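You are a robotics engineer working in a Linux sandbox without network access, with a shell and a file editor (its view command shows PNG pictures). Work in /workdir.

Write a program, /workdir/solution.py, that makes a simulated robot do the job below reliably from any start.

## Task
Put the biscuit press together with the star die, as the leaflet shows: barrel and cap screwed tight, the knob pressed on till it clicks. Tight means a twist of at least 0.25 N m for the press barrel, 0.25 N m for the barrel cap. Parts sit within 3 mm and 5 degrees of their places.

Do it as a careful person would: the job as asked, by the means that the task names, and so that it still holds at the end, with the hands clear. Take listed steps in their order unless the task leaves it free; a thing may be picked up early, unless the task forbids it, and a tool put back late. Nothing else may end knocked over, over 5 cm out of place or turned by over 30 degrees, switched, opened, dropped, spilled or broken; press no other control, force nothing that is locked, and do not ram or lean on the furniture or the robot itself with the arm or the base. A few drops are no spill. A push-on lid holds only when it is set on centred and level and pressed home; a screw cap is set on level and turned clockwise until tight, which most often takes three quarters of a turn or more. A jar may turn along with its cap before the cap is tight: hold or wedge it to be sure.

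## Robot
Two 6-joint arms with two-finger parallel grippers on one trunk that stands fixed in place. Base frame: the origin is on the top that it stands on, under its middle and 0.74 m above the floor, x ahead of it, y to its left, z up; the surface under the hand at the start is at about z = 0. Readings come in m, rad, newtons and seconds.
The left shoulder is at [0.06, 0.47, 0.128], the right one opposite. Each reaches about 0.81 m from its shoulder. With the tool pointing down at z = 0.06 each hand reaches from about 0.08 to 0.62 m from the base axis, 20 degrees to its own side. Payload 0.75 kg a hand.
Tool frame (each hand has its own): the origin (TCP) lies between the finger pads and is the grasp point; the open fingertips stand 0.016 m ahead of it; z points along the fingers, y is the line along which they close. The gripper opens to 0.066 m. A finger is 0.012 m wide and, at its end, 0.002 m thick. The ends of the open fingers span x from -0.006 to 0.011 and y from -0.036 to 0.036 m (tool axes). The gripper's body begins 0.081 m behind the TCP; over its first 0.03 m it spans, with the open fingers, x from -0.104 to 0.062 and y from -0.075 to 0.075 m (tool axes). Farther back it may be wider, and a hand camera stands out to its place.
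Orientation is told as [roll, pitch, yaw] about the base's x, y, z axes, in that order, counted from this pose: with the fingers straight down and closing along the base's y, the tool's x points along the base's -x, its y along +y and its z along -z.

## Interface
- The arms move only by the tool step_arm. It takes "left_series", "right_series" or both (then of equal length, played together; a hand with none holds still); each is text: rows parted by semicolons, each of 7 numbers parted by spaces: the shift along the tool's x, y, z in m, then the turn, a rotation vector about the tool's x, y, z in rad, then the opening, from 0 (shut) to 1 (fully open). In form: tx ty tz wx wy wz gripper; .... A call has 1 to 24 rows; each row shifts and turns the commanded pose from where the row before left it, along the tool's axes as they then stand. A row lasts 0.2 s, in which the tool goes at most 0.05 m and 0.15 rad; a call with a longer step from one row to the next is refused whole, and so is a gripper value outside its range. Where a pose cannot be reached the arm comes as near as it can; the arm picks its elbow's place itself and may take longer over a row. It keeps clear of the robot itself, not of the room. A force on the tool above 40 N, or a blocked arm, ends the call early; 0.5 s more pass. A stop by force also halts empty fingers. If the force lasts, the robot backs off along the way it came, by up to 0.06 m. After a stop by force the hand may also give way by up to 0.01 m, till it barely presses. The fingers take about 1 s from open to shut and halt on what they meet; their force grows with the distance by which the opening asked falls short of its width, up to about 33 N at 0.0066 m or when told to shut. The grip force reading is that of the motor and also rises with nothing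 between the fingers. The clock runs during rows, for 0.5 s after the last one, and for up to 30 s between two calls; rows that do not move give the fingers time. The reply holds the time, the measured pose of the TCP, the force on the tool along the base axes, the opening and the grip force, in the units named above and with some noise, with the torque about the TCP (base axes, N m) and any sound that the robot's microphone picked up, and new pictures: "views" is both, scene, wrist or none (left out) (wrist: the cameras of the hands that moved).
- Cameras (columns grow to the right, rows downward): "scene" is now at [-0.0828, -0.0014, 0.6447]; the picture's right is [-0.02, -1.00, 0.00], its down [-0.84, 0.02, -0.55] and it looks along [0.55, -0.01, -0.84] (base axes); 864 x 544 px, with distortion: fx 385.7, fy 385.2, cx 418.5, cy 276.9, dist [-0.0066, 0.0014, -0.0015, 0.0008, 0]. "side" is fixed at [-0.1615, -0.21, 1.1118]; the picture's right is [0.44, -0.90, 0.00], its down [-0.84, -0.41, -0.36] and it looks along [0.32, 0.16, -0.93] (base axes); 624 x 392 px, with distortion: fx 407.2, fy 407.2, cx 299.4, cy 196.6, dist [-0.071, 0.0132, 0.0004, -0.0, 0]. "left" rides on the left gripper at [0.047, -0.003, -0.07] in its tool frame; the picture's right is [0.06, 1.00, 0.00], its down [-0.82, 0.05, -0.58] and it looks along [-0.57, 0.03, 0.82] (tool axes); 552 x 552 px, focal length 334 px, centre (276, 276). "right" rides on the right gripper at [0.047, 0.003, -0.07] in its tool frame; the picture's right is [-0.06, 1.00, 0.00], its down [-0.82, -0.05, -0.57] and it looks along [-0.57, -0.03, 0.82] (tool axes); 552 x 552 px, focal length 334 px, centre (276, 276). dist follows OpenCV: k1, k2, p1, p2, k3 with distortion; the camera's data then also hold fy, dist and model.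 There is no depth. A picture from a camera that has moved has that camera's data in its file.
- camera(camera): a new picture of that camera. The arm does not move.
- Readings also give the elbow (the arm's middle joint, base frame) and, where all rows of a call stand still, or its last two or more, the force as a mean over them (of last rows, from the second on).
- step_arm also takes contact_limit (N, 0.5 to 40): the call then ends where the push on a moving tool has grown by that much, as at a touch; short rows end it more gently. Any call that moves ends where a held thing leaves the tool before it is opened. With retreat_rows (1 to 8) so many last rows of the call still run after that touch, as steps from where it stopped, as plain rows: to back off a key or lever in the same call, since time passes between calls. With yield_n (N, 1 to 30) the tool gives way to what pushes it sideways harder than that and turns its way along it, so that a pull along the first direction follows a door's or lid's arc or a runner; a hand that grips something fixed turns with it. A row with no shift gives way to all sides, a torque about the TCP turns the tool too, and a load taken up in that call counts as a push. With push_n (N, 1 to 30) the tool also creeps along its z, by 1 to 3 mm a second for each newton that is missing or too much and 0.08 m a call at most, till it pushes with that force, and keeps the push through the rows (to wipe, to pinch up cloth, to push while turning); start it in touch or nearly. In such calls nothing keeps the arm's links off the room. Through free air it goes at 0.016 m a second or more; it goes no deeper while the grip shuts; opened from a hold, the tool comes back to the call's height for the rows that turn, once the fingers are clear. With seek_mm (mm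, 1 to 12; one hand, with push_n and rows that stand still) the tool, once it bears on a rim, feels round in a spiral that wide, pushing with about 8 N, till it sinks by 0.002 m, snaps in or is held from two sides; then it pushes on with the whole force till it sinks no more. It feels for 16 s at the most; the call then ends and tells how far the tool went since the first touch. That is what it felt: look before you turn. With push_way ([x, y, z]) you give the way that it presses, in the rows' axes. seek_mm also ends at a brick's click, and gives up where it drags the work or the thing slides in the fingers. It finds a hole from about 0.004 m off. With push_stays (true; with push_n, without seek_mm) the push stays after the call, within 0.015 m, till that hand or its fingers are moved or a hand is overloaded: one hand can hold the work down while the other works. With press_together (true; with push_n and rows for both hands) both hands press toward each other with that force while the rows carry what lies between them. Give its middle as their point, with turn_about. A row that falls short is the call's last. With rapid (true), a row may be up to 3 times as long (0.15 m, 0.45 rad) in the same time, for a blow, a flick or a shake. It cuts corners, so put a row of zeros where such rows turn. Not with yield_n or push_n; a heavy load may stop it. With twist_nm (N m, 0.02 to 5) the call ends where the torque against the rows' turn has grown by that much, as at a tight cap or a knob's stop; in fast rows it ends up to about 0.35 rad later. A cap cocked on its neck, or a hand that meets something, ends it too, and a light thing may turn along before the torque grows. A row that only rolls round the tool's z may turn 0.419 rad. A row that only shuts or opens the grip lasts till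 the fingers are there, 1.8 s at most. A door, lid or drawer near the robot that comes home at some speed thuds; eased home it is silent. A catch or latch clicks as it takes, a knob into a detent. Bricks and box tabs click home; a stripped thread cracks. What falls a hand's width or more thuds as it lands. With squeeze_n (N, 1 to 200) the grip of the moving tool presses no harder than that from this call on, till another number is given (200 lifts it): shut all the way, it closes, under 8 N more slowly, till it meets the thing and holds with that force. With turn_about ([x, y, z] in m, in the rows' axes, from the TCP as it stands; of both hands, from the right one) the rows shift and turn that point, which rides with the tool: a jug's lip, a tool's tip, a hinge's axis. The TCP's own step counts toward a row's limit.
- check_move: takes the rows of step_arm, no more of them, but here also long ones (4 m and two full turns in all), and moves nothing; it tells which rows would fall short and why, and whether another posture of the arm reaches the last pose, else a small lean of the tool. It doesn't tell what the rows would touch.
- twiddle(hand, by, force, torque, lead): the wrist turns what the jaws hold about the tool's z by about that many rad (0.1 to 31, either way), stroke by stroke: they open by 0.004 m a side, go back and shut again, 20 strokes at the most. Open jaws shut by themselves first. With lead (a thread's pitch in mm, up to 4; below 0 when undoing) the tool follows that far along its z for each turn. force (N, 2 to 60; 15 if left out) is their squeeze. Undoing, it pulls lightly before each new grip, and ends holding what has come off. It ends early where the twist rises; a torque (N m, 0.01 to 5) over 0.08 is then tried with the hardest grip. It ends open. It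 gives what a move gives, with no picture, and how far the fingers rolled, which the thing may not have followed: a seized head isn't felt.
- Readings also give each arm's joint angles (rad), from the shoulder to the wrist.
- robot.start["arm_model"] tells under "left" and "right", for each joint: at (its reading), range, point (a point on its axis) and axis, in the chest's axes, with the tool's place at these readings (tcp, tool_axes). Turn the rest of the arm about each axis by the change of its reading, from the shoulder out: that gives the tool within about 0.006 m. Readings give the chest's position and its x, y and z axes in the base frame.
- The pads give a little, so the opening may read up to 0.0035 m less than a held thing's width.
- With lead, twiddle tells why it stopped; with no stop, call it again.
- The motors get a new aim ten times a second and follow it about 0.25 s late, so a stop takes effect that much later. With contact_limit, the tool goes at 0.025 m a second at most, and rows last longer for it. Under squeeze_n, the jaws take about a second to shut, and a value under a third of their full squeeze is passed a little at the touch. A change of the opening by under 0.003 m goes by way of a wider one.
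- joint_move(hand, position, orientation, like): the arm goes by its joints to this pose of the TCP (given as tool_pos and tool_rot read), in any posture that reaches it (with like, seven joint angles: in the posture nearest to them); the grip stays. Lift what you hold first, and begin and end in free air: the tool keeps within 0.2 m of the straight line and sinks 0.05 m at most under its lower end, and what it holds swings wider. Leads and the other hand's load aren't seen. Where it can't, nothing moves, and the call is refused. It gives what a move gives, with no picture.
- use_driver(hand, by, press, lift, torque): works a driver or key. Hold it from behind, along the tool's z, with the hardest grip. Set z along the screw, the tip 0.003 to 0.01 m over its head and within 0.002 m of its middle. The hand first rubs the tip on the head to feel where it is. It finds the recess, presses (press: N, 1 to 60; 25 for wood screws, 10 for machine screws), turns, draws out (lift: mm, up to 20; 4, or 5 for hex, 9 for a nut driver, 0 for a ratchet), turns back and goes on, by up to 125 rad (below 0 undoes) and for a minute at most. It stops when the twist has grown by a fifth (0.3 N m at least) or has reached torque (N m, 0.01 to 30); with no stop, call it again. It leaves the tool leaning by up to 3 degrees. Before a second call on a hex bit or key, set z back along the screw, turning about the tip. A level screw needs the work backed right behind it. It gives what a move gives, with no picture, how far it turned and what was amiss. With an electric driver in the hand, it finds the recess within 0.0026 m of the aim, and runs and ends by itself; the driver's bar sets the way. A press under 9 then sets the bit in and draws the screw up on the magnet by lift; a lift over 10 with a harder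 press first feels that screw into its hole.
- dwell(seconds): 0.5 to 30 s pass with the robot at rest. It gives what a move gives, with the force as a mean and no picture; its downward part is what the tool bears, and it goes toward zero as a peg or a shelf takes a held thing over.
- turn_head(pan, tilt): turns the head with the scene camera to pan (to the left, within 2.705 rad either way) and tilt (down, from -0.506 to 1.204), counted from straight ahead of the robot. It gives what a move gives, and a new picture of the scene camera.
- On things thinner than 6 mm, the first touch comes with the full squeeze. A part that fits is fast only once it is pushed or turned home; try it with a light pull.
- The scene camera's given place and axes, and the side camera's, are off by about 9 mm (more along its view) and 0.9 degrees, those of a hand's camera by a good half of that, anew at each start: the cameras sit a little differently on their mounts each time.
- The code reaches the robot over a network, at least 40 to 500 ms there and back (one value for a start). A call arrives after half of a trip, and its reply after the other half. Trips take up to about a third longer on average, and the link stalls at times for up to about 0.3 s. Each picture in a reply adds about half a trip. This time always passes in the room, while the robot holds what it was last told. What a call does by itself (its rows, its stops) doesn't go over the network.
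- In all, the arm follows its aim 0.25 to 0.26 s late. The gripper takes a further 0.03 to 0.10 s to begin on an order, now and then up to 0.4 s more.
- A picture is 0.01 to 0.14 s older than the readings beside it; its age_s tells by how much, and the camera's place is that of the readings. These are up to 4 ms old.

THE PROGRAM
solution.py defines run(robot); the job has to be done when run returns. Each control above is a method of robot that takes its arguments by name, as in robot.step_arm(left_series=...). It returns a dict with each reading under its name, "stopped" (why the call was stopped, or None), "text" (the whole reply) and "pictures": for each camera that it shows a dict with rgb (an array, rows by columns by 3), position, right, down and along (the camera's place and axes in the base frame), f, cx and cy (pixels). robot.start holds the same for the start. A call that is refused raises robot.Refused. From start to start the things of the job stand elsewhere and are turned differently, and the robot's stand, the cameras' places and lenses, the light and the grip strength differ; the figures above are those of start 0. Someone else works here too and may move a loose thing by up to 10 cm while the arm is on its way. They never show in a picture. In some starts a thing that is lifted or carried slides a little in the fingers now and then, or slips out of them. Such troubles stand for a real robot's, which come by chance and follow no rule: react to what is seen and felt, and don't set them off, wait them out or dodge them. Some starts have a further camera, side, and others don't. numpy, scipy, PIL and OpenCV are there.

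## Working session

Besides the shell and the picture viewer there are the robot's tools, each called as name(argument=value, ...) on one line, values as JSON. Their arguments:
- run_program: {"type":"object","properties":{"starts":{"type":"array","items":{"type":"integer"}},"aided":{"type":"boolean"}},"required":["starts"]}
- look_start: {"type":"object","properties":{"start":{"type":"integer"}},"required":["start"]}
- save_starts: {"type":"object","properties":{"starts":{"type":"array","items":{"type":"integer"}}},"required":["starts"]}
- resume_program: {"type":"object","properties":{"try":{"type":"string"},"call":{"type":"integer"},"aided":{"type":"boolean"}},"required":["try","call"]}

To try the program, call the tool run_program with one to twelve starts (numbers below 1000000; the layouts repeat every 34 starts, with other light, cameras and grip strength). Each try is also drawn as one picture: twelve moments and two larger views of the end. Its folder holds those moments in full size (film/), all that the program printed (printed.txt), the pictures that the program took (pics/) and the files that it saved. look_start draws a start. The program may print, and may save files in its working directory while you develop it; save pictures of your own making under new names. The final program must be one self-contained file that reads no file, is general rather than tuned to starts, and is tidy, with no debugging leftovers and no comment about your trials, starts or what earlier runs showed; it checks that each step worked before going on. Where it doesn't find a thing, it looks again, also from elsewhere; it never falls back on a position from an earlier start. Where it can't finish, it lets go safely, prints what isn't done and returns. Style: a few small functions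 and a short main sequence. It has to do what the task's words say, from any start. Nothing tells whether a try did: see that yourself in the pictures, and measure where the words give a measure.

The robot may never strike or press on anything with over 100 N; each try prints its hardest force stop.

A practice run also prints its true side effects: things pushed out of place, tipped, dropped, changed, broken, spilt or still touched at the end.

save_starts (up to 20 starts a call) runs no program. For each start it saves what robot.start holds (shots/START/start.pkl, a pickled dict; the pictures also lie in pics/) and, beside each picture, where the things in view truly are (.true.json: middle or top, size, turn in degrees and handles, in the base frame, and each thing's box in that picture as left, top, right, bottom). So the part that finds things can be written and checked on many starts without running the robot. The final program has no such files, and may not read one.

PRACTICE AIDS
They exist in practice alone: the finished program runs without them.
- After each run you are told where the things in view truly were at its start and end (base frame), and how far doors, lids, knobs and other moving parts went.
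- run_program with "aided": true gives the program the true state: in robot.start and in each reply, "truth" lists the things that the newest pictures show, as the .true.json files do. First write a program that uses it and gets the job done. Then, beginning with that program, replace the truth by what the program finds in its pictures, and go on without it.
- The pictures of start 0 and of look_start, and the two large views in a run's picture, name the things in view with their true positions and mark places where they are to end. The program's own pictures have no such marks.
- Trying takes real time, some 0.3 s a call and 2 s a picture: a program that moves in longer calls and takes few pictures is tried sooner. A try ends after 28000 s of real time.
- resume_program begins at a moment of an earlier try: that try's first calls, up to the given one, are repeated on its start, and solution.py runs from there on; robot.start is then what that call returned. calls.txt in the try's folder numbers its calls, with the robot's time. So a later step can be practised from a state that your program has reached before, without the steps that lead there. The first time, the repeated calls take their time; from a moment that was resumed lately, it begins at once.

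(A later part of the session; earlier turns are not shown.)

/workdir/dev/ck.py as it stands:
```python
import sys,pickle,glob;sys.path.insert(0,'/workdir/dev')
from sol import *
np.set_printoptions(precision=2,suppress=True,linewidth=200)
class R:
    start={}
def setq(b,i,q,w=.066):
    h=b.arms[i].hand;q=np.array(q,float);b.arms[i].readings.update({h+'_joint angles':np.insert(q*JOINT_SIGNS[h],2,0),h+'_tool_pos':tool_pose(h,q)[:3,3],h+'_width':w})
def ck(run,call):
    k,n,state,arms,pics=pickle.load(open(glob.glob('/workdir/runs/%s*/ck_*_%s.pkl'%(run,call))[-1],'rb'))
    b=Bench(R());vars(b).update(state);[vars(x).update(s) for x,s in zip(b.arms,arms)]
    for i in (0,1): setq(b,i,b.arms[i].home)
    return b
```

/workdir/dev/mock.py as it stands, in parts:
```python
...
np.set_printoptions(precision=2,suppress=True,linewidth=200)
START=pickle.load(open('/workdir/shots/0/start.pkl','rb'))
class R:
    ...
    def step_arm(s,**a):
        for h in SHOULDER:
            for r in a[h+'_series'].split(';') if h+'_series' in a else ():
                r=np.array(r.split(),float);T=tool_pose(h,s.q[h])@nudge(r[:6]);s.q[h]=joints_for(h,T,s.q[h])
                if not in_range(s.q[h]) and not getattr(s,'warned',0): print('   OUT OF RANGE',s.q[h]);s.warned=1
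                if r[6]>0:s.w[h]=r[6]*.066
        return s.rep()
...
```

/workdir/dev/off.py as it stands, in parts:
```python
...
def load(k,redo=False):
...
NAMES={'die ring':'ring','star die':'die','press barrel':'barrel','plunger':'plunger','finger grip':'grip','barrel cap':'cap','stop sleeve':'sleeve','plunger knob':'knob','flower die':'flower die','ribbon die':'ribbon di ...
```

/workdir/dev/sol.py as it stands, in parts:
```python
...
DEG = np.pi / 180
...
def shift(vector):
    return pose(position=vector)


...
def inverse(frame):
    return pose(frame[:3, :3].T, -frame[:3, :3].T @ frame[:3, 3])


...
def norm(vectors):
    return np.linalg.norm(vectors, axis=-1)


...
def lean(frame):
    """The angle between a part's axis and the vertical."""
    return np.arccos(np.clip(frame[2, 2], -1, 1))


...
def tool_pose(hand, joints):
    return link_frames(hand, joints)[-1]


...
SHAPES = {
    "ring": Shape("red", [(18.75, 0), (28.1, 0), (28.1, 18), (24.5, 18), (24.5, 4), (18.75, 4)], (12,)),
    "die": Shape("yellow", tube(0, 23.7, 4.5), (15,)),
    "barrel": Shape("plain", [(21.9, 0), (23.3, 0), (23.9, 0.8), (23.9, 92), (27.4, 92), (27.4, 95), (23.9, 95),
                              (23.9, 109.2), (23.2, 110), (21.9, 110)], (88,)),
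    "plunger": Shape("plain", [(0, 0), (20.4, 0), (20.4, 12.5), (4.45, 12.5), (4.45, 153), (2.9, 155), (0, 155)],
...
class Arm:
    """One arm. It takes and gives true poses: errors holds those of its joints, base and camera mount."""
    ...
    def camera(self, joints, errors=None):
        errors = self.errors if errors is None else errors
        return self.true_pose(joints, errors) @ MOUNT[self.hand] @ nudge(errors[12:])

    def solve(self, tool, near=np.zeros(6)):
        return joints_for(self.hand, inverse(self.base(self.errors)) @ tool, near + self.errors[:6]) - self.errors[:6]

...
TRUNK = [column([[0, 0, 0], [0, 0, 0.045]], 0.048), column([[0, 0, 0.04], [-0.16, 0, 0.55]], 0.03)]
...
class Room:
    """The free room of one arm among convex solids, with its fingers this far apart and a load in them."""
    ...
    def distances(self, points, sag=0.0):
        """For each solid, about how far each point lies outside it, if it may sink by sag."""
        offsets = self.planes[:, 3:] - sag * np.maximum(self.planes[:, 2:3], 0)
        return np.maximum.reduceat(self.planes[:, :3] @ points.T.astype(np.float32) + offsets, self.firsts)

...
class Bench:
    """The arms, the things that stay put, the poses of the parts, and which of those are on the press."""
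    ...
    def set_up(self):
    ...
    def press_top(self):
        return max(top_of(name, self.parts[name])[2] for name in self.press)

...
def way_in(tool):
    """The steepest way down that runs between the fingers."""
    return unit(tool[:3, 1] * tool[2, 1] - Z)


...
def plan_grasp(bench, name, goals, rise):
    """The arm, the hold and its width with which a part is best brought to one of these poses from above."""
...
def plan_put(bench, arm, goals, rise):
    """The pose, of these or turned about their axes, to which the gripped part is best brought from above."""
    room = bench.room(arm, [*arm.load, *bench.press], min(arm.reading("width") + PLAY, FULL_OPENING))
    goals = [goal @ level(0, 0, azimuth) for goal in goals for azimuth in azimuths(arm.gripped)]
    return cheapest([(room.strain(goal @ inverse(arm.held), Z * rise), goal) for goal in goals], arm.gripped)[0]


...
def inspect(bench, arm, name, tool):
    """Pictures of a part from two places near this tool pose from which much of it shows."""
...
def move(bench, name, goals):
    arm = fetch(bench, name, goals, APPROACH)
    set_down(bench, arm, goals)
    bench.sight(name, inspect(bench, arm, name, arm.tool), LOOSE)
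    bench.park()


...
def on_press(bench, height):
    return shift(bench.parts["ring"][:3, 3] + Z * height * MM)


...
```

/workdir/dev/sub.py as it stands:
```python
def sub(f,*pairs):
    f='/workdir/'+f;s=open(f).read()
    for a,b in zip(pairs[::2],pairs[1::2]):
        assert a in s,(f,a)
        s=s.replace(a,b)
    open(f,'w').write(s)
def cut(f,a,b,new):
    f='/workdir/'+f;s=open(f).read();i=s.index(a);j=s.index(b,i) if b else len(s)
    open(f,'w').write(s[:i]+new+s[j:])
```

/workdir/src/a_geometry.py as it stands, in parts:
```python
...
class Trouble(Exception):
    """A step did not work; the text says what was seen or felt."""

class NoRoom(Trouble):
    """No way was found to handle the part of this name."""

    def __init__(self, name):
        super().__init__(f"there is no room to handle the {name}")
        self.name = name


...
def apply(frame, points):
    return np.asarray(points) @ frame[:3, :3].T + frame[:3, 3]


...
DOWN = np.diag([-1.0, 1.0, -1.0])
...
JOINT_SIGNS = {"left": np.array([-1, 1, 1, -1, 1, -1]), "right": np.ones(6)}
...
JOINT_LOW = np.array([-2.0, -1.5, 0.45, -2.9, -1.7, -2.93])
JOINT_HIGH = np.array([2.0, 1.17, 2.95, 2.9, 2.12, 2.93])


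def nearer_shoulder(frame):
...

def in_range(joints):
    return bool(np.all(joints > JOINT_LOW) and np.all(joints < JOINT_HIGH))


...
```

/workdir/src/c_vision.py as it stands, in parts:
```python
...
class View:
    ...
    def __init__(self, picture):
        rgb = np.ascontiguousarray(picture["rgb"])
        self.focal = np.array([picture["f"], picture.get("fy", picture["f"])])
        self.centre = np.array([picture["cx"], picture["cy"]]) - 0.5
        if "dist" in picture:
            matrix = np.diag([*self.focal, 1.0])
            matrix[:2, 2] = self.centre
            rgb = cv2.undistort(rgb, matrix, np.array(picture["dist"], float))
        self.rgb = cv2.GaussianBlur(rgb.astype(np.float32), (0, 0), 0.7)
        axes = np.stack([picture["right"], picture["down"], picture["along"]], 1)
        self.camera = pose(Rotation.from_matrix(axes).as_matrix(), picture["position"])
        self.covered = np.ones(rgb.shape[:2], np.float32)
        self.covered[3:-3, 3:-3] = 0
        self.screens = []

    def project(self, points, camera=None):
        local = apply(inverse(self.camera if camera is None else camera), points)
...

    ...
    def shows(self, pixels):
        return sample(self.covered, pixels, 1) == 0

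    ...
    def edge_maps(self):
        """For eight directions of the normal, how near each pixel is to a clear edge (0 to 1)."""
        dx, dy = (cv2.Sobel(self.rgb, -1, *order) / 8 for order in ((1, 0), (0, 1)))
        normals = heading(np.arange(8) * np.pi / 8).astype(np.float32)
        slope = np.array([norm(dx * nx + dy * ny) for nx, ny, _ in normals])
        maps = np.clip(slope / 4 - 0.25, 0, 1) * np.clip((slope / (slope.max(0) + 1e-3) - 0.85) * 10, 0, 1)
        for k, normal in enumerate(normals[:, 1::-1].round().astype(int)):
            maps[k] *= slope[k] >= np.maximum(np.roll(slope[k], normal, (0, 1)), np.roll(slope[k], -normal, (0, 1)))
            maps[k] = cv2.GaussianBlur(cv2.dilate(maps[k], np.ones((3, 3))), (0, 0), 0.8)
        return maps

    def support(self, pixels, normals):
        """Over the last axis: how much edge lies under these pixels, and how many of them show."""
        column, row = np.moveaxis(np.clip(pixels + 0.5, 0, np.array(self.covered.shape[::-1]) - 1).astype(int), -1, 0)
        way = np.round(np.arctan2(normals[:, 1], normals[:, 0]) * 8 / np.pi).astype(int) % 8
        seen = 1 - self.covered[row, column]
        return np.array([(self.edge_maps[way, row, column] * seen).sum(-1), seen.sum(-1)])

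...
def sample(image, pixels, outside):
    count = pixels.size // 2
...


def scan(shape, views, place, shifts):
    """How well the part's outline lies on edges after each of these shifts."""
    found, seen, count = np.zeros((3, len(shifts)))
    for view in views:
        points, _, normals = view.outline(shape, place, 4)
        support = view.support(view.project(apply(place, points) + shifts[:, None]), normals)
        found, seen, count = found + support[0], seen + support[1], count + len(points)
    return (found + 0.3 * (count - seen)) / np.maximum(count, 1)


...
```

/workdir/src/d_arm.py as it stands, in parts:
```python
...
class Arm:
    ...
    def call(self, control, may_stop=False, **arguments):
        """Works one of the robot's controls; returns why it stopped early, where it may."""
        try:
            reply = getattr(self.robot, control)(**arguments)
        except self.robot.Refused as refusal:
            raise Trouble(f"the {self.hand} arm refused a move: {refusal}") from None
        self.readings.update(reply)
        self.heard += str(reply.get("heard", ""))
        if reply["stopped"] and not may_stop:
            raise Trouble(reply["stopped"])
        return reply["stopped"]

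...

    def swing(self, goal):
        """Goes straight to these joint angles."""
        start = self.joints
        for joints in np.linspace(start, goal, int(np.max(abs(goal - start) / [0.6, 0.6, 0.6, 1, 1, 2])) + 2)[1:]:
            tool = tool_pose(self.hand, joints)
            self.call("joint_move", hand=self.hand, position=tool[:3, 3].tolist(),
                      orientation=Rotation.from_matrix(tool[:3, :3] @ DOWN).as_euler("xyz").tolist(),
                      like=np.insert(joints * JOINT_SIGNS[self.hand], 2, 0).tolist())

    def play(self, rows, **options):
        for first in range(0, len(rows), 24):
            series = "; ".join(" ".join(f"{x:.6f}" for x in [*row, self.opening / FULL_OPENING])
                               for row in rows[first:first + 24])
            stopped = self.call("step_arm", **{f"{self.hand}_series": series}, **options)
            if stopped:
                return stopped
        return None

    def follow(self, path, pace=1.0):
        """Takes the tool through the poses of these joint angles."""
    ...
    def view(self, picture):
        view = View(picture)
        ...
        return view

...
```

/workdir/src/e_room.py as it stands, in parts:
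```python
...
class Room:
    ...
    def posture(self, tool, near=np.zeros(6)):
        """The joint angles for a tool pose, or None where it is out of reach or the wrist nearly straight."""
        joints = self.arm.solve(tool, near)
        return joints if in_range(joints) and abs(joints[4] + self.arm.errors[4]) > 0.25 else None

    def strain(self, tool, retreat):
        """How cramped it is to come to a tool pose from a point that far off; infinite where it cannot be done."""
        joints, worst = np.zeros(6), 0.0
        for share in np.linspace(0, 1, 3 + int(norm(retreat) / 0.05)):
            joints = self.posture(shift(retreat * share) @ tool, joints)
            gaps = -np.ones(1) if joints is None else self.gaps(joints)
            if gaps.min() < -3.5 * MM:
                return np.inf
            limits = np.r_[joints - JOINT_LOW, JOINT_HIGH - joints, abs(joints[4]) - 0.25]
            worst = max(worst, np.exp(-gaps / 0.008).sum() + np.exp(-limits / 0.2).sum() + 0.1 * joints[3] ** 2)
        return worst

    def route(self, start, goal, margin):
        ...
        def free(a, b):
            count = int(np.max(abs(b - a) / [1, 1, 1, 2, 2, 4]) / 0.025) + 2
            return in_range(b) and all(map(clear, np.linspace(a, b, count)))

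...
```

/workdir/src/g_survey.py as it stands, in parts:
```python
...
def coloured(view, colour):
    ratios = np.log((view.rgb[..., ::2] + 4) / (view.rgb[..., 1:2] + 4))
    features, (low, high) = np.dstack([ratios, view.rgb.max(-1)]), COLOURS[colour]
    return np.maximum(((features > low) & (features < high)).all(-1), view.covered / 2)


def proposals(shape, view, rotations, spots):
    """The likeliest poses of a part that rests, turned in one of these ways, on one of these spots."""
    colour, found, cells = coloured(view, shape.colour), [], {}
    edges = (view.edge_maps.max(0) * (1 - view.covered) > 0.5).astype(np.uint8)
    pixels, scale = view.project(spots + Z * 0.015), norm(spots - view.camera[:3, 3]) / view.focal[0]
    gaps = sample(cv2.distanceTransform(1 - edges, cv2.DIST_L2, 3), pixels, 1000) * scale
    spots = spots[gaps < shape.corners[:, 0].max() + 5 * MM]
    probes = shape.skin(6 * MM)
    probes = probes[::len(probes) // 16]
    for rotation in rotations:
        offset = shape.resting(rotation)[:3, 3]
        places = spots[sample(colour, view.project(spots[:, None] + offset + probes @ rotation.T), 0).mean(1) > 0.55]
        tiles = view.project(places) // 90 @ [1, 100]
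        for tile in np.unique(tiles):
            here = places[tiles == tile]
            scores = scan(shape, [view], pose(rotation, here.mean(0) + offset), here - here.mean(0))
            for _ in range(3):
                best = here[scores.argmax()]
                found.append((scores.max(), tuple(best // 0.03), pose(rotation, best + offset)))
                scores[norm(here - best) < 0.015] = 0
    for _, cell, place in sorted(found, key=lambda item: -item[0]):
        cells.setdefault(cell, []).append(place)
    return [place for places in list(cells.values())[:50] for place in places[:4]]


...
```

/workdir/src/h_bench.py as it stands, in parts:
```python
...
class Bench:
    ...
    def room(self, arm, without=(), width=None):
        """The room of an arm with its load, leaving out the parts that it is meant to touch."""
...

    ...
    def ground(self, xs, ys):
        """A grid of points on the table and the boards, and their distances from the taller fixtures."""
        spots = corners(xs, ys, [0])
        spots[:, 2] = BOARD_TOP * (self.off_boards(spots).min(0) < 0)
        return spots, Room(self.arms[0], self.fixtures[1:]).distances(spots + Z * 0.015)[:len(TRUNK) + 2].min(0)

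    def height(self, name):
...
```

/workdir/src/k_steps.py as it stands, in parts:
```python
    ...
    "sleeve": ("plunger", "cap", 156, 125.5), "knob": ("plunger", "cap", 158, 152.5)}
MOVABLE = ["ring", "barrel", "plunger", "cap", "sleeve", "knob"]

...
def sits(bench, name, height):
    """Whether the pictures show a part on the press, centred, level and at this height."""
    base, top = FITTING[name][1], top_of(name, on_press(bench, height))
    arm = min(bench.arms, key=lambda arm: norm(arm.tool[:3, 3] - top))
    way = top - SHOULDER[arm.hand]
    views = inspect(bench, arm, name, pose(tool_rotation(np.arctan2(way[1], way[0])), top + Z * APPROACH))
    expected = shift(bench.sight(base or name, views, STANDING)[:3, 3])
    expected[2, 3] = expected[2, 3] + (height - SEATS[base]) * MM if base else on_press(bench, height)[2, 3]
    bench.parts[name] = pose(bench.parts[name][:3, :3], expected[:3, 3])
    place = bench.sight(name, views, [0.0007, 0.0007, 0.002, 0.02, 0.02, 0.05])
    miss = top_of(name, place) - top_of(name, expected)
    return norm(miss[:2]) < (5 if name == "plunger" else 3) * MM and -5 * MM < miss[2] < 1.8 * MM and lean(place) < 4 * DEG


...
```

```bash
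cd /workdir && free -m; cat /sys/fs/cgroup/memory.max /sys/fs/cgroup/memory.peak /sys/fs/cgroup/memory.events 2>/dev/null; dmesg 2>/dev/null | tail -5; ls runs/040_start62/pics | tail -40 | tr '\n' ' '; ls runs/040_start62/o04*; sed -n 456,478p runs/040_start62/calls.txt | tr '\n' ';'; sed -n '/STEP 0/,/STEP 2/p' runs/040_start45/log.txt | cut -c1-170 | head -60
```

```text
               total        used        free      shared  buff/cache   available
Mem:            3987         274        3800          13          73        3713
Swap:              0           0           0
449_left.json 449_left.png 503_right.json 503_right.png 518_right.json 518_right.png 521_right.json 521_right.png 525_scene.json 525_scene.png 527_left.json 527_left.png 532_left.json 532_left.png 535_left.json 535_left.png 538_left.json 538_left.png 542_left.json 542_left.png 547_left.json 547_left.png 551_right.json 551_right.png 556_right.json 556_right.png 561_right.json 561_right.png 564_right.json 564_right.png 568_right.json 568_right.png 573_right.json 573_right.png 583_left.json 583_left.png 586_left.json 586_left.png 606_left.json 606_left.png runs/040_start62/o0408_ring_besi.jpg
runs/040_start62/o0458_barrel_meas.jpg
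runs/040_start62/o0476_ring_sigh.jpg
456 684.0 s step_arm;457 685.3 s dwell;458 685.6 s camera;459 687.0 s step_arm;460 688.0 s step_arm;461 689.0 s step_arm;462 690.0 s step_arm;463 691.1 s step_arm;464 692.1 s step_arm;465 693.1 s step_arm;466 694.1 s step_arm;467 695.1 s step_arm;468 696.6 s step_arm;469 698.0 s step_arm;470 699.7 s joint_move;471 701.8 s joint_move;472 703.1 s dwell;473 703.4 s camera;474 704.9 s joint_move;475 706.2 s dwell;476 706.5 s camera;477 710.4 s joint_move;478 711.9 s joint_move; 104  125 STEP 0 stand the ring cpu 32
 105  154 checkpoint call 105
 106  154   grasp barrel right tilt 0 q [1.2 0.4 1.4 0.  1.3 1.3]
 115  194     sight barrel [221.9 -35.2   0. ] tilt [-0.1  0. ] moved [ 0.  -0.2  0. ] share 0.84 
 132  213     creep right left -1.4 miss [-0.6 -0.4  1.4] calls 12 F [0.2 1.4 3.4] q [1.2 0.4 1.4 0.  1.3 1.3]
 133  215     grip right w 51.4 gf 33.2 moved [-0.2 -0.2 -1.4] F [-0.1  3.   7.2]
 136  218     measure barrel [219.3 -41.7  30.8] tilt [0.9 2.6] moved [ 0.1  0.1 -0.1] share 0.85 
 142  226     measure barrel [  98.9 -120.5   23.5] tilt [-0.2  0.5] moved [ 0. -0. -0.] share 0.76 
 151  235     creep right left 1.3 miss [ 0.1  0.2 -1.3] calls 9 F [ 0.3 -1.1 13.1] q [1.4 0.1 1.9 0.  1.2 1.2]
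 152  236     ease 13.1 -> -1.6 dz 0.2
 153  237     grip right w 65.6 gf 0.0 moved [ 0.1 -0.2 -0.1] F [-1.3  0.7  1.4]
 162  246     sight barrel [  99.9 -122.1   -0.2] tilt [-0.1 -0. ] moved [-0.1 -0.8 -0.3] share 0.89 
 166  253   grasp ring right tilt 0 q [ 0.5  0.5  1.6 -0.   1.1  0.4]
 174  265     sight ring [ 464.6 -264.8    0.2] tilt [-0.4 -0.1] moved [7.6 2.3 0.1] share 0.12 0.12 0.15
 174  265 !!!! TROUBLE the ring is not where it was expected ['attempt', 'place_ring', 'move', 'fetch', 'take_hold', 'sight']
 177  272    not there: ring 1
 227  334    not there: ring 11
 227  334    search ring [ 519.9 -298.2    0.5] tilt [ 0.2 -0.7]
 227  334   grasp ring right tilt 0 q [0.3 0.6 1.4 0.  1.2 1.6]
 235  346     sight ring [ 520.4 -298.     0.2] tilt [-0.2 -0.1] moved [ 0.4  0.2 -0.3] share 0.92 
 251  364     creep right left 0.2 miss [-0.1 -0.  -0.2] calls 11 F [1.6 0.2 3.3] q [ 0.3  0.6  1.4 -0.   1.2  1.6]
 252  365     grip right w 55.5 gf 32.3 moved [-0.  -0.2 -0.2] F [-7.1 -2.3  2.9]
 255  368     measure ring [ 513.3 -300.7   26.9] tilt [2.7 0.6] moved [-0.1  0.2  0.6] share 0.80 
 263  380     measure ring [259.2  -1.   23.7] tilt [0. 0.] moved [-0.  -0.  -0.1] share 0.80 
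 271  388     creep right left 1.9 miss [ 0.4  0.3 -1.9] calls 8 F [1.4 2.9 9.5] q [ 1.2  0.7  1.3  0.   1.2 -0.4]
 272  389     ease 9.5 -> 1.8 dz -0.0
 273  390     grip right w 65.8 gf 0.0 moved [-0.5 -0.9 -0. ] F [-1.2 -2.5  0.6]
 274  391     route m 0.015 2 ends -1 12 inspect
 281  399     sight ring [259.6  -0.1  -0.1] tilt [0.1 0. ] moved [ 0.   0.3 -0.5] share 0.90 
 281  399     route m 0.015 1 ends -1 182 park
 283  404 STEP 1 lay the star die in cpu 84
 284  405 checkpoint call 284
 285  405   grasp die right tilt 0 q [ 0.9  0.   2.3 -0.   0.9 -0.5]
 293  415     sight die [ 235.3 -234.1   15.5] tilt [-0.8 -0.3] moved [ 0.5  0.2 -0.3] share 0.82 
 309  433     creep right left -0.2 miss [0.1 0.4 0.2] calls 11 F [0.5 2.  5.3] q [ 0.9  0.   2.3 -0.   0.9 -0.5]
 310  434     grip right w 45.9 gf 32.8 moved [-0.8 -0.1 -1.4] F [-1.4 -0.9  2.6]
 313  437     measure die [ 231.2 -239.    55.2] tilt [0.7 0.9] moved [-0.5  0.3 -0. ] share 0.79 
 317  443     measure die [229.3  -4.2  52.6] tilt [0.5 1.1] moved [-0.3 -0.1 -0.1] share 0.91 
 320  446     measure die [256.6  57.8  50.2] tilt [0.9 1.1] moved [-0.1  0.1 -0.3] share 0.89 
 320  446     sight ring [259.5  -0.    0.1] tilt [0. 0.] moved [-0.1  0.1  0.1] share 0.86 
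 326  455     measure die [260.   -1.4  34.7] tilt [-0.2  1. ] moved [ 0.1 -0.1  0.1] share 0.92 
 334  463     creep right left -0.4 miss [0.7 0.5 0.4] calls 8 F [1.5 1.6 2.2] q [ 1.2  0.6  1.3 -0.   1.3 -1.6]
 335  464     grip right w 59.9 gf 0.1 moved [-0.3  1.3 -0.6] F [2.3 4.9 6.8]
 343  473     sight ring [259.   -1.3   0.2] tilt [0. 0.] moved [-0.5 -1.3  0.1] share 0.82 
 343  473     sight die [258.6  -1.9   3.1] tilt [-0.1 -0.2] moved [-0.5 -0.6 -1.2] share 0.84 
 343  473    SITS die True
 343  473 STEP 2 set the barrel in cpu 90
```

```bash
cd /workdir && python3 - <<'EOF'
import cv2,numpy as np
d='runs/040_start62/'
a=[cv2.imread(d+f) for f in ('o0395_barrel_meas.jpg','o0408_ring_besi.jpg','o0458_barrel_meas.jpg','o0476_ring_sigh.jpg')]
cv2.imwrite('dev/v/a.jpg',np.vstack([np.hstack(a[:3]),np.hstack([a[3],np.zeros_like(a[0])])]))
EOF
ls runs/040_start62/film
```

```text
00_0s.png
01_32s.png
02_70s.png
03_93s.png
04_165s.png
05_208s.png
06_292s.png
07_400s.png
08_521s.png
09_609s.png
10_714s.png
11_853s.png
```

View /workdir/dev/v/a.jpg

```text
The path /workdir/dev/v/a.jpg does not exist. Please provide a valid path.
```

```bash
cd /workdir && ls dev/v v 2>&1 | head -5; python3 - <<'EOF'
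import cv2,numpy as np
d='runs/040_start62/'
a=[cv2.imread(d+f) for f in ('o0395_barrel_meas.jpg','o0408_ring_besi.jpg','o0458_barrel_meas.jpg','o0476_ring_sigh.jpg')]
print(cv2.imwrite('v/a.jpg',np.vstack([np.hstack(a[:3]),np.hstack([a[3],np.zeros_like(a[0])])])))
EOF
```

```text
ls: cannot access 'dev/v': No such file or directory
v:
a.png
b.png
m.png
True
```

View /workdir/v/a.jpg

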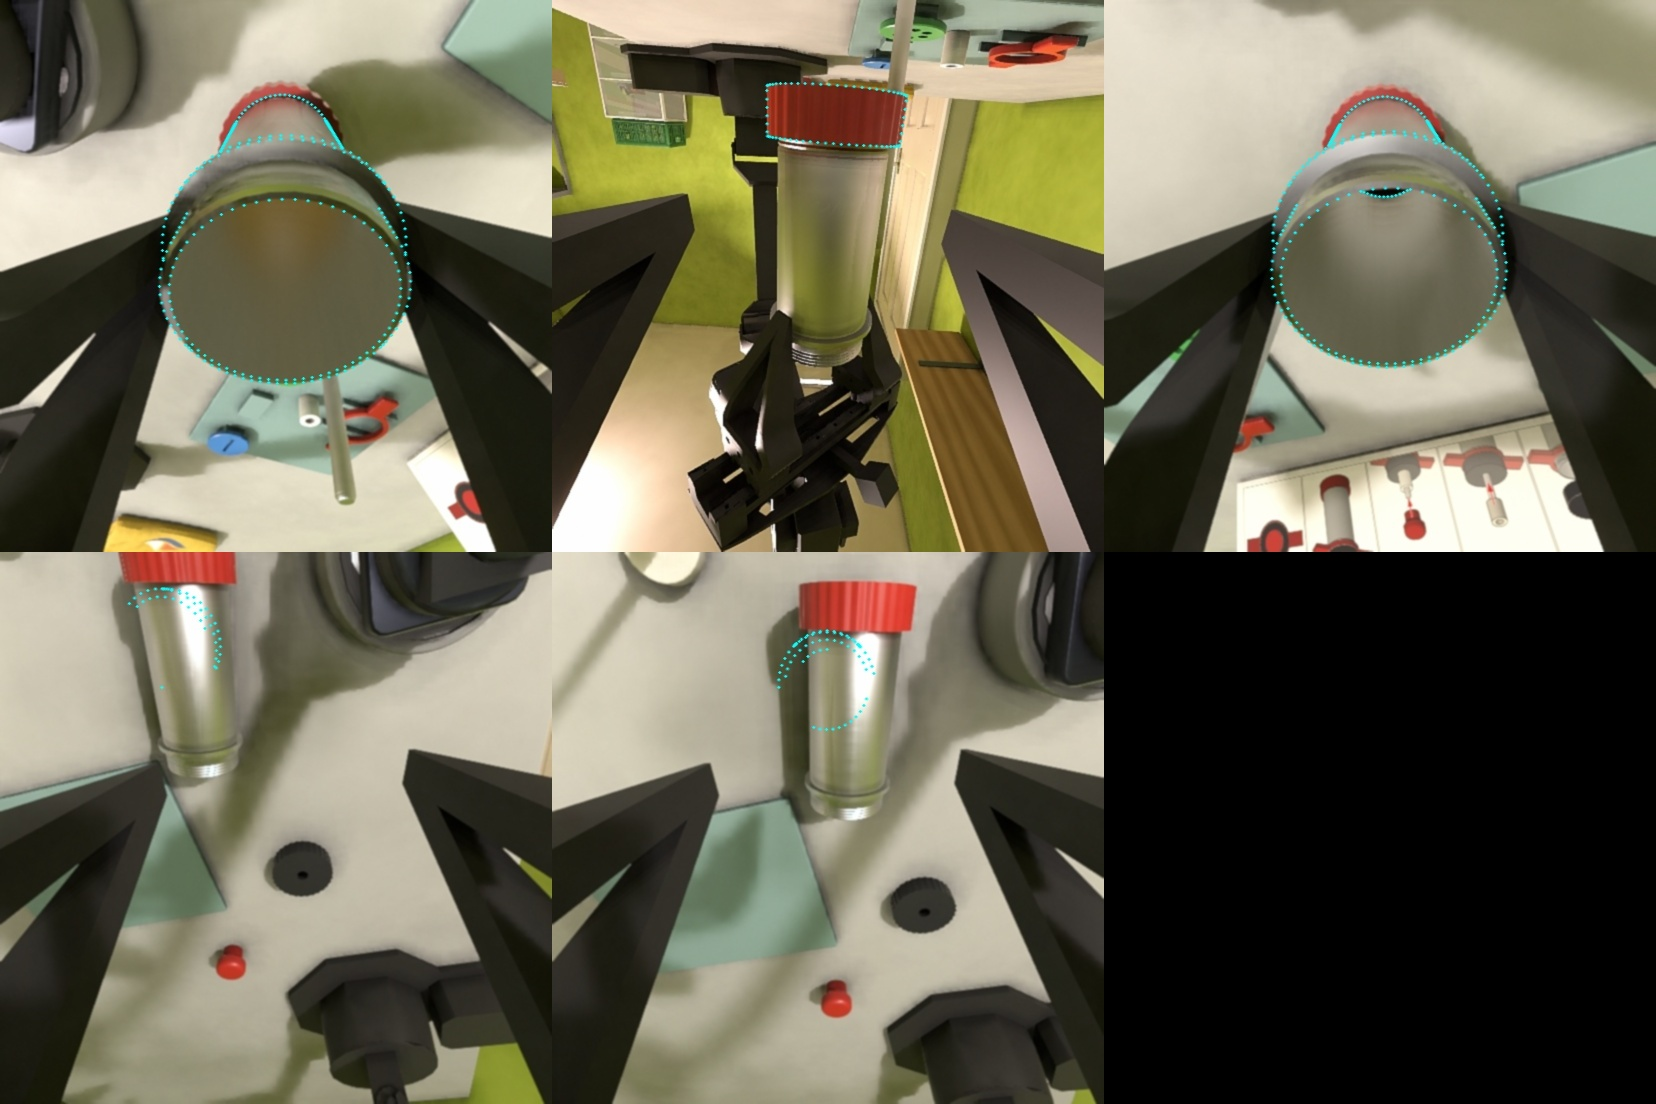

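```bash
cd /workdir && cat > solution.py <<'EOF'
import numpy as np
def run(robot):
    s=robot.start
    print({k:v for k,v in s.items() if k.startswith('right')})
    robot.camera(camera='scene');robot.camera(camera='right')
EOF
```

```text
(no output)
```

resume_program(try="040_start62", call=469)

```text
start 62: the program ran to its end; ended at 700 s after 2 calls; force stops 0; side effects: none; picture: runs/041_start62/film.png
truly, at the start (base frame, m): die ring middle [0.32, -0.066, 0.009], turned 92.0 degrees; star die middle [0.228, -0.235, 0.019], turned 90.0 degrees; plunger middle [0.207, -0.072, 0.078], turned 152.0 degrees; finger grip middle [0.338, -0.21, 0.019], turned -90.0 degrees; stop sleeve middle [0.275, -0.206, 0.02], turned -179.0 degrees; press barrel middle [0.304, -0.01, 0.035], turned -102.0 degrees; barrel cap middle [0.101, 0.217, 0.008], turned -21.0 degrees; plunger knob middle [0.206, 0.33, 0.015], turned -43.0 degrees; barrel board middle [0.288, 0.17, 0.004], turned -90.0 degrees; flower die middle [0.228, -0.16, 0.019], turned 90.0 degrees; die board middle [0.288, -0.235, 0.008], turned -90.0 degrees; press leaflet middle [0.535, -0.055, 0.133], turned -85.0 degrees; ribbon die middle [0.228, -0.31, 0.019], turned 90.0 degrees
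truly, at the end (base frame, m): die ring middle [0.15, 0.032, 0.009], turned 2.0 degrees; star die middle [0.15, 0.031, 0.007], turned -23.0 degrees; plunger middle [0.303, 0.0, 0.013], turned -17.0 degrees; finger grip middle [0.338, -0.21, 0.019], turned -90.0 degrees; stop sleeve middle [0.275, -0.206, 0.02], turned -179.0 degrees; press barrel middle [0.158, -0.02, 0.026], turned -95.0 degrees; barrel cap middle [0.101, 0.217, 0.008], turned -21.0 degrees; plunger knob middle [0.206, 0.33, 0.015], turned -43.0 degrees; flower die middle [0.228, -0.16, 0.019], turned 90.0 degrees; barrel board middle [0.288, 0.17, 0.004], turned -90.0 degrees; die board middle [0.288, -0.235, 0.008], turned -90.0 degrees; ribbon die middle [0.228, -0.31, 0.019], turned 90.0 degrees; press leaflet middle [0.535, -0.055, 0.133], turned -85.0 degrees
{'right_tool_pos': [0.1404, 0.0168, 0.1511], 'right_tool_rot': [-0.034, 0.078, -0.286], 'right_wrist_force': [-1.5, -6.3, -3.9], 'right_wrist_torque': [0.25, -0.1, 0.02], 'right_width': 0.0659, 'right_gripper_force': 0.0, 'right_joint angles': [1.374, 0.513, 0.0, 1.093, 0.082, 1.566, 1.656], 'right_elbow': [0.1006, -0.2735, 0.3611], "right joints allow a turn about the tool's z of": [1.396, -4.712]}
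```

```bash
cd /workdir && cat > /tmp/t1.py <<'EOF'
import sys;sys.path.insert(0,'/workdir/dev')
from ck import *
import sol,pickle
b=ck('040_start66',235)
b.robot.start={'pictures':pickle.load(open('/workdir/shots/0/start.pkl','rb'))['pictures']}
seat=on_press(b,15);rise=max(b.press_top()-seat[2,3],0)+.018
arm,g,w=plan_grasp(b,'barrel',[seat],rise+.03)
T=b.parts['barrel']@g;i=b.arms.index(arm);print(arm.hand,arm.solve(T),arm.errors[:6])
T2=shift(-way_in(T)*.05)@T;arm.load={'barrel':inverse(T)@b.parts.pop('barrel')};setq(b,i,arm.solve(T2),.047);print('lifted',arm.joints)
def swing(a,goal):
    s=a.joints;print('swing')
    for q in np.linspace(s,goal,int(np.max(abs(goal-s)/[.6,.6,.6,1,1,2]))+2)[1:]: print('  ',q,tool_pose(a.hand,q)[:3,3])
    setq(b,i,goal,.047)
Arm.swing=swing
Arm.look=lambda a:sys.exit()
goal=plan_put(b,arm,[seat],rise+.02)
inspect(b,arm,'ring',shift(Z*rise)@goal@inverse(arm.held))
EOF
python3 /tmp/t1.py; python3 - <<'EOF'
import cv2,numpy as np
d='/workdir/runs/040_start66/film/'
import glob
print(sorted(glob.glob(d+'*')))
EOF
```

```text
right [ 0.99  0.58  1.53 -0.5   0.51  2.76] [-0.02  0.   -0.01  0.06  0.   -0.  ]
lifted [ 1.03  0.47  1.56 -0.48  0.6   2.76]
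swing
   [ 0.88  0.16  1.98 -0.71 -0.05  1.7 ] [ 0.39 -0.05  0.15]
   [ 0.74 -0.14  2.4  -0.93 -0.71  0.64] [ 0.3  -0.11  0.2 ]
swing
   [ 0.94  0.06  2.44 -1.04 -0.75  0.57] [ 0.2  -0.08  0.11]
['/workdir/runs/040_start66/film/00_0s.png', '/workdir/runs/040_start66/film/01_17s.png', '/workdir/runs/040_start66/film/02_34s.png', '/workdir/runs/040_start66/film/03_57s.png', '/workdir/runs/040_start66/film/04_80s.png', '/workdir/runs/040_start66/film/05_103s.png', '/workdir/runs/040_start66/film/06_142s.png', '/workdir/runs/040_start66/film/07_177s.png', '/workdir/runs/040_start66/film/08_224s.png', '/workdir/runs/040_start66/film/09_274s.png', '/workdir/runs/040_start66/film/10_323s.png', '/workdir/runs/040_start66/film/11_378s.png']
```

View /workdir/runs/040_start66/film.png

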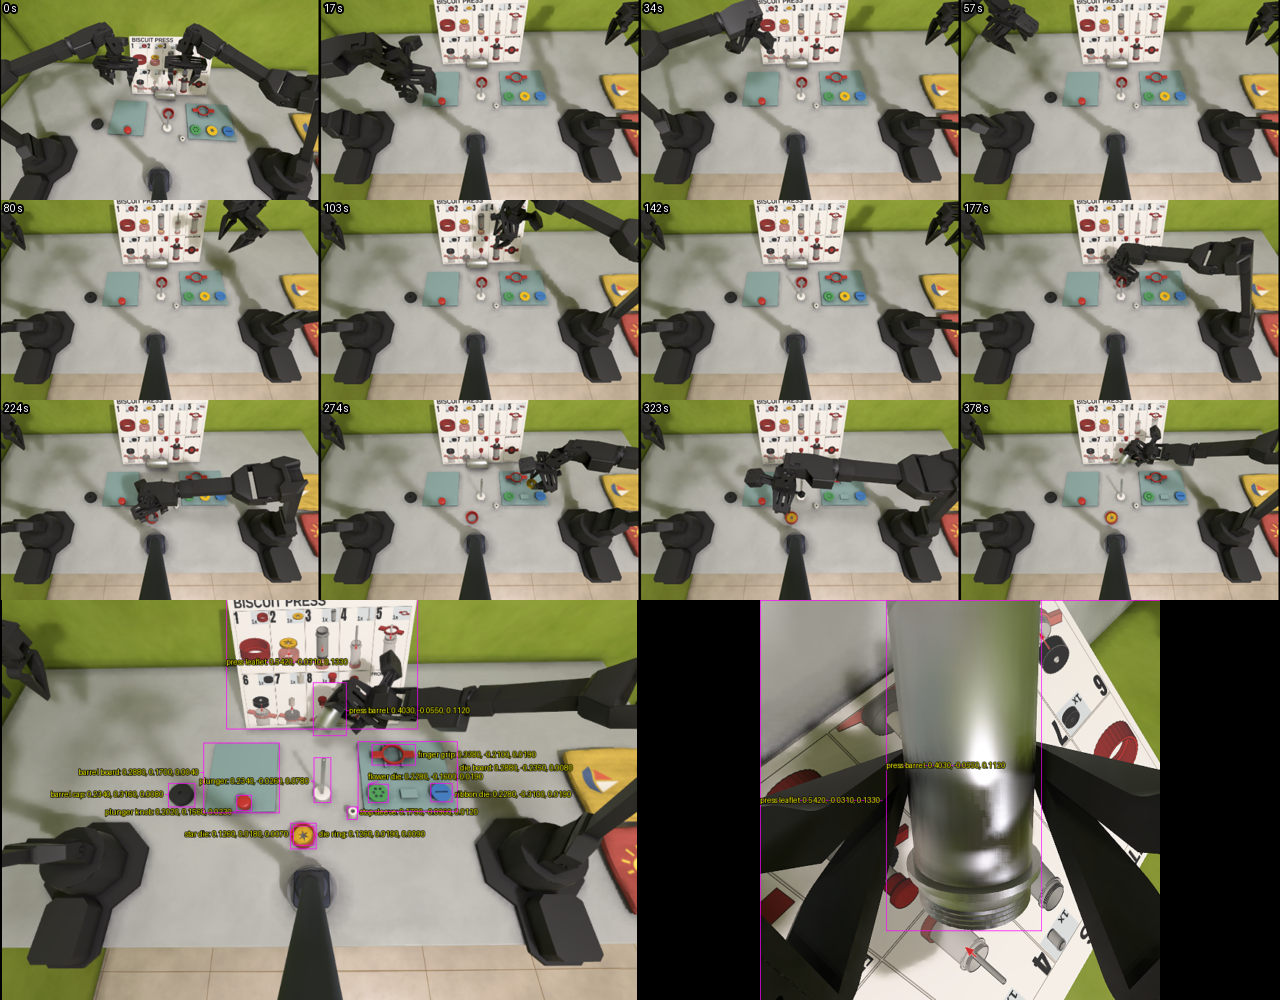

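```bash
cd /workdir && cat > /tmp/p2.py <<'EOF'
import sys;sys.path.insert(0,'/workdir/dev')
from sub import *
sub('src/k_steps.py','[0.0007, 0.0007, 0.002, 0.02, 0.02, 0.05])','SEATED)',
'MOVABLE = [','SEATED = np.array([0.0007, 0.0007, 0.002, 0.02, 0.02, 0.05])\nMOVABLE = [')
sub('src/a_geometry.py','''class NoRoom(''','''class Refusal(Trouble):
    """The robot did not accept a move."""


class NoRoom(''',
'''JOINT_HIGH = np.array([2.0, 1.17, 2.95, 2.9, 2.12, 2.93])
''','''JOINT_HIGH = np.array([2.0, 1.17, 2.95, 2.9, 2.12, 2.93])
STRAIGHT_WRIST = 0.25
''',
'''def in_range(joints):
    return bool(np.all(joints > JOINT_LOW) and np.all(joints < JOINT_HIGH))
''','''def usable(joints):
    """Whether the joints are in their ranges and the wrist is bent enough for its two rolls to be told apart."""
    return bool(np.all(joints > JOINT_LOW) and np.all(joints < JOINT_HIGH) and abs(joints[4]) > STRAIGHT_WRIST)
''')
sub('src/d_arm.py','raise Trouble(f"the {self.hand} arm refused','raise Refusal(f"the {self.hand} arm refused')
cut('src/d_arm.py','    def swing(','    def play(','''    def swing(self, goal):
        """Goes straight to these joint angles."""
        start = self.joints
        stops = np.linspace(start, goal, int(np.max(abs(goal - start) / [0.6, 0.6, 0.6, 1, 1, 2])) + 2)
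        for joints in [*filter(usable, stops[1:-1]), goal]:
            tool = tool_pose(self.hand, joints)
            try:
                self.call("joint_move", hand=self.hand, position=tool[:3, 3].tolist(),
                          orientation=Rotation.from_matrix(tool[:3, :3] @ DOWN).as_euler("xyz").tolist(),
                          like=np.insert(joints * JOINT_SIGNS[self.hand], 2, 0).tolist())
            except Refusal:
                self.follow(np.linspace(self.joints, joints, 16)[1:], 0.5)

''')
sub('src/e_room.py','return joints if in_range(joints) and abs(joints[4] + self.arm.errors[4]) > 0.25 else None','return joints if usable(joints) else None',
'abs(joints[4]) - 0.25]','abs(joints[4]) - STRAIGHT_WRIST]','return in_range(b) and','return usable(b) and')
sub('dev/mock.py','not in_range(s.q[h])','not usable(s.q[h])')
sub('src/c_vision.py','''how near each pixel is to a clear edge (0 to 1)."""''','''how near each pixel is to a clear edge (0 to 255)."""''',
'''        return maps
''','''        return (maps * 255).astype(np.uint8)
''','(self.edge_maps[way, row, column] * seen).sum(-1), seen','(self.edge_maps[way, row, column] * seen).sum(-1) / 255, seen',
'''        support = view.support(view.project(apply(place, points) + shifts[:, None]), normals)
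''','''        support = np.hstack([view.support(view.project(apply(place, points) + some[:, None]), normals)
                             for some in np.array_split(shifts, len(shifts) // 200 + 1)])
''')
sub('src/g_survey.py','(1 - view.covered) > 0.5)','(1 - view.covered) > 128)')
EOF
python3 /tmp/p2.py && ./build.sh dev/none.py && cat dev/off.py dev/t4.py
```

```text
import sys,pickle,glob,os,time;sys.path.insert(0,'/workdir/dev')
from sol import *
np.set_printoptions(precision=2,suppress=True,linewidth=200)
def mk(p): return View({**p,'rgb':cv2.imdecode(p['rgb'],1)})
def load(k,redo=False):
    f=sorted(glob.glob(f'/workdir/runs/*_start{k}/data.pkl'))[-1];D=pickle.load(open(f,'rb'));scene=mk(D['scene']);views=[]
    arms=[Arm(None,h,{}) for h in('left','right')]
    for vs in D['views']:
        views.append([])
        for p,q,c in vs:
            v=mk(p);v.joints=q;v.covered=np.unpackbits(c).reshape(552,552).astype(np.float32);views[-1].append(v)
    allv=[scene]+views[0]+views[1];c=f[:-4]+'_cal.pkl'
    if redo or not os.path.exists(c):
        b,m=adjust(arms,scene,views,D['boards0']);pickle.dump((b,[a.errors for a in arms],[v.camera for v in allv]),open(c,'wb'))
    b,e,cams=pickle.load(open(c,'rb'))
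    for a,x in zip(arms,e):a.errors=x
    for v,x in zip(allv,cams):v.camera=x
    T=D['truth'];tb=np.array([T[n]['centre'] for n in('die board','barrel board')])[:,:2]
    d=b[1,:2]-b[0,:2];e=tb[1]-tb[0];yaw=np.arctan2(*d[::-1])-np.arctan2(*e[::-1]);G=level(*b[:,:2].mean(0),yaw)@level(*-tb.mean(0),0)
    return arms,b,allv,T,G
def draw(view,items,step=4,s=1):
    im=np.ascontiguousarray(np.clip(view.rgb,0,255).astype(np.uint8)[...,::-1]);im=cv2.resize(im,None,fx=s,fy=s,interpolation=cv2.INTER_CUBIC)
    for it in items:
        px=view.outline(*it,step)[1] if isinstance(it,tuple) else view.project(it)
        for u in px: cv2.circle(im,tuple(np.round((np.clip(u,-999,1999)+.5)*s*16-8).astype(int)),12,(255,0,255),-1,cv2.LINE_AA,4)
    return im
NAMES={'die ring':'ring','star die':'die','press barrel':'barrel','plunger':'plunger','finger grip':'grip','barrel cap':'cap','stop sleeve':'sleeve','plunger knob':'knob','flower die':'flower die','ribbon die':'ribbon die'}
from off import *
for k in map(int,sys.argv[1:]):
    arms,b,views,T,G=load(k);t0=time.time()
    views=[views[0]]+[v for p in zip(views[1:13],views[13:]) for v in p]
    L,s=find_leaflet(views,b)
    if 'press leaflet' in T:
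        t=T['press leaflet']; P=G@level(*t['centre'][:2],(t['yaw']+90)*DEG)@shift([-.0965,0,0]);print(k,'leaflet',round(s,2),difference(P,L)*1e3,round(time.time()-t0,1))
    spots=corners(np.arange(-.12,.58,.003),np.arange(-.56,.56,.003),[0])
    for bb,size in zip(b,BOARD_SIZES): spots[(abs(apply(inverse(level(*bb)),spots))[:,:2]<size/2).all(1),2]=BOARD_TOP
    items=[];H=apply(L,LEAFLET.hull);room=Room(arms[0],[solid(p) for p in TRUNK+[np.vstack([H,H*[1,1,0],H*[1,1,0]+X*.2])]]+[back_wall(b,.385)]);spots=spots[room.distance(spots+Z*.01)>0]
    for m in ('die','flower die','ribbon die','grip','cap','barrel','plunger','ring','knob','sleeve'):
        n=[a for a in NAMES if NAMES[a]==m][0];t0=time.time();DEBUG.clear();sh=SHAPES[m]
        P=search(sh,views,spots)
        if P is None: print(m,'NONE',DEBUG[:4]);continue
        for v in views: v.cover(apply(P,sh.hull),1)
        items.append((sh,P))
        if n in T and (len(DEBUG)>1 or norm(apply(P,sh.middle)-apply(G,T[n]['centre']))>.0016 or T[n]['tilt']): print('  ',m,(apply(P,sh.middle)-apply(G,T[n]['centre']))*1e3,round(lean(P)/DEG),T[n]['tilt'],round(time.time()-t0,1),DEBUG[:4],len(DEBUG))
    cv2.imwrite(f'../v/s{k}.png',draw(views[0],items))
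```

```bash
cd /workdir && cat > dev/t5.py <<'EOF'
from off import *
import sol,resource
class R: start={}
for k in map(int,sys.argv[1:]):
    arms,b,views,T,G=load(k);t0=time.time()
    views=[views[0]]+[v for p in zip(views[1:13],views[13:]) for v in p]
    B=Bench(R());B.arms=arms;sol.calibrate=lambda *a:(b,views);B.set_up()
    print(k,'cpu %.0f'%(time.time()-t0),'rss',resource.getrusage(0).ru_maxrss//1024,end=' ')
    for n,m in NAMES.items():
        if m not in B.parts: print(m,'NONE',end=' ')
        elif n in T: print('%s %.1f/%d'%(m[:6],norm(apply(B.parts[m],SHAPES[m].middle)-apply(G,T[n]['centre']))*1e3,lean(B.parts[m])/DEG-T[n]['tilt']),end=' ')
    print(flush=True);del views,B
EOF
cd dev; export OMP_NUM_THREADS=1 OPENBLAS_NUM_THREADS=1; (python3 t5.py 13 19 > /tmp/a.txt & python3 t5.py 28 14 > /tmp/b.txt; wait; cat /tmp/a.txt /tmp/b.txt); python3 -c "
import resource,sol;print(resource.getrusage(0).ru_maxrss//1024)"
```

```text
13 cpu 18 rss 549 ring 0.4/0 die 0.7/1 barrel 0.3/0 plunge 0.6/0 grip 0.1/0 cap 0.9/0 sleeve 0.4/-1 knob 0.7/0 flower 0.7/0 ribbon 1.0/1 
19 cpu 21 rss 554 ring 0.7/0 die 0.8/0 barrel 0.2/0 plunge 3.1/1 grip 0.3/0 cap 0.5/0 sleeve 0.3/0 knob 0.9/0 flower 0.8/0 ribbon 1.5/1 
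28 cpu 23 rss 549 ring 0.2/0 die 1.1/0 barrel 1.7/2 plunge 0.3/0 grip 0.1/0 cap 0.5/0 sleeve 0.1/0 knob 0.9/1 flower 1.0/0 ribbon 1.3/0 
14 cpu 30 rss 585 ring 0.6/0 die 0.6/0 barrel 0.9/0 plunge 0.6/0 grip 0.2/0 cap 0.8/0 sleeve 0.4/0 knob 0.9/1 flower 0.8/0 ribbon 0.8/0 
78
```

```bash
cd /workdir && cat > /tmp/p3.py <<'EOF'
import sys;sys.path.insert(0,'/workdir/dev')
from sub import *
sub('src/h_bench.py','''        return spots, Room(self.arms[0], self.fixtures[1:]).distances(spots + Z * 0.015)[:len(TRUNK) + 2].min(0)
''','''        room = Room(self.arms[0], self.fixtures[1:len(TRUNK) + 3])
        return spots, np.hstack([room.distances(row + Z * 0.015).min(0) for row in np.split(spots, len(xs))])
''')
sub('src/c_vision.py','self.covered = np.ones(rgb.shape[:2], np.float32)','self.covered = np.ones(rgb.shape[:2], np.uint8)',
'return sample(self.covered, pixels, 1) == 0','return sample(self.covered, pixels, 1) == 0')
sub('dev/off.py','.astype(np.float32);views','.astype(np.uint8);views')
sub('src/g_survey.py','view.covered / 2)','view.covered / np.float32(2))')
EOF
python3 /tmp/p3.py && ./build.sh dev/none.py; cd dev; export OMP_NUM_THREADS=1 OPENBLAS_NUM_THREADS=1; (python3 t5.py 13 19 > /tmp/a.txt & python3 t5.py 28 14 > /tmp/b.txt; wait; cat /tmp/a.txt /tmp/b.txt)
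```

```text
13 cpu 18 rss 335 ring 0.4/0 die 0.7/1 barrel 0.3/0 plunge 0.6/0 grip 0.1/0 cap 0.9/0 sleeve 0.4/-1 knob 0.7/0 flower 0.7/0 ribbon 1.0/1 
19 cpu 20 rss 357 ring 0.7/0 die 0.8/0 barrel 0.2/0 plunge 3.1/1 grip 0.3/0 cap 0.5/0 sleeve 0.3/0 knob 0.9/0 flower 0.8/0 ribbon 1.5/1 
28 cpu 23 rss 354 ring 0.2/0 die 1.0/0 barrel 1.7/1 plunge 0.3/0 grip 0.1/0 cap 0.5/0 sleeve 0.1/0 knob 0.9/1 flower 1.0/0 ribbon 1.3/0 
14 cpu 30 rss 358 ring 0.6/0 die 0.6/0 barrel 0.9/0 plunge 0.6/0 grip 0.2/0 cap 0.8/0 sleeve 0.4/0 knob 0.9/1 flower 0.8/0 ribbon 0.8/0 
```

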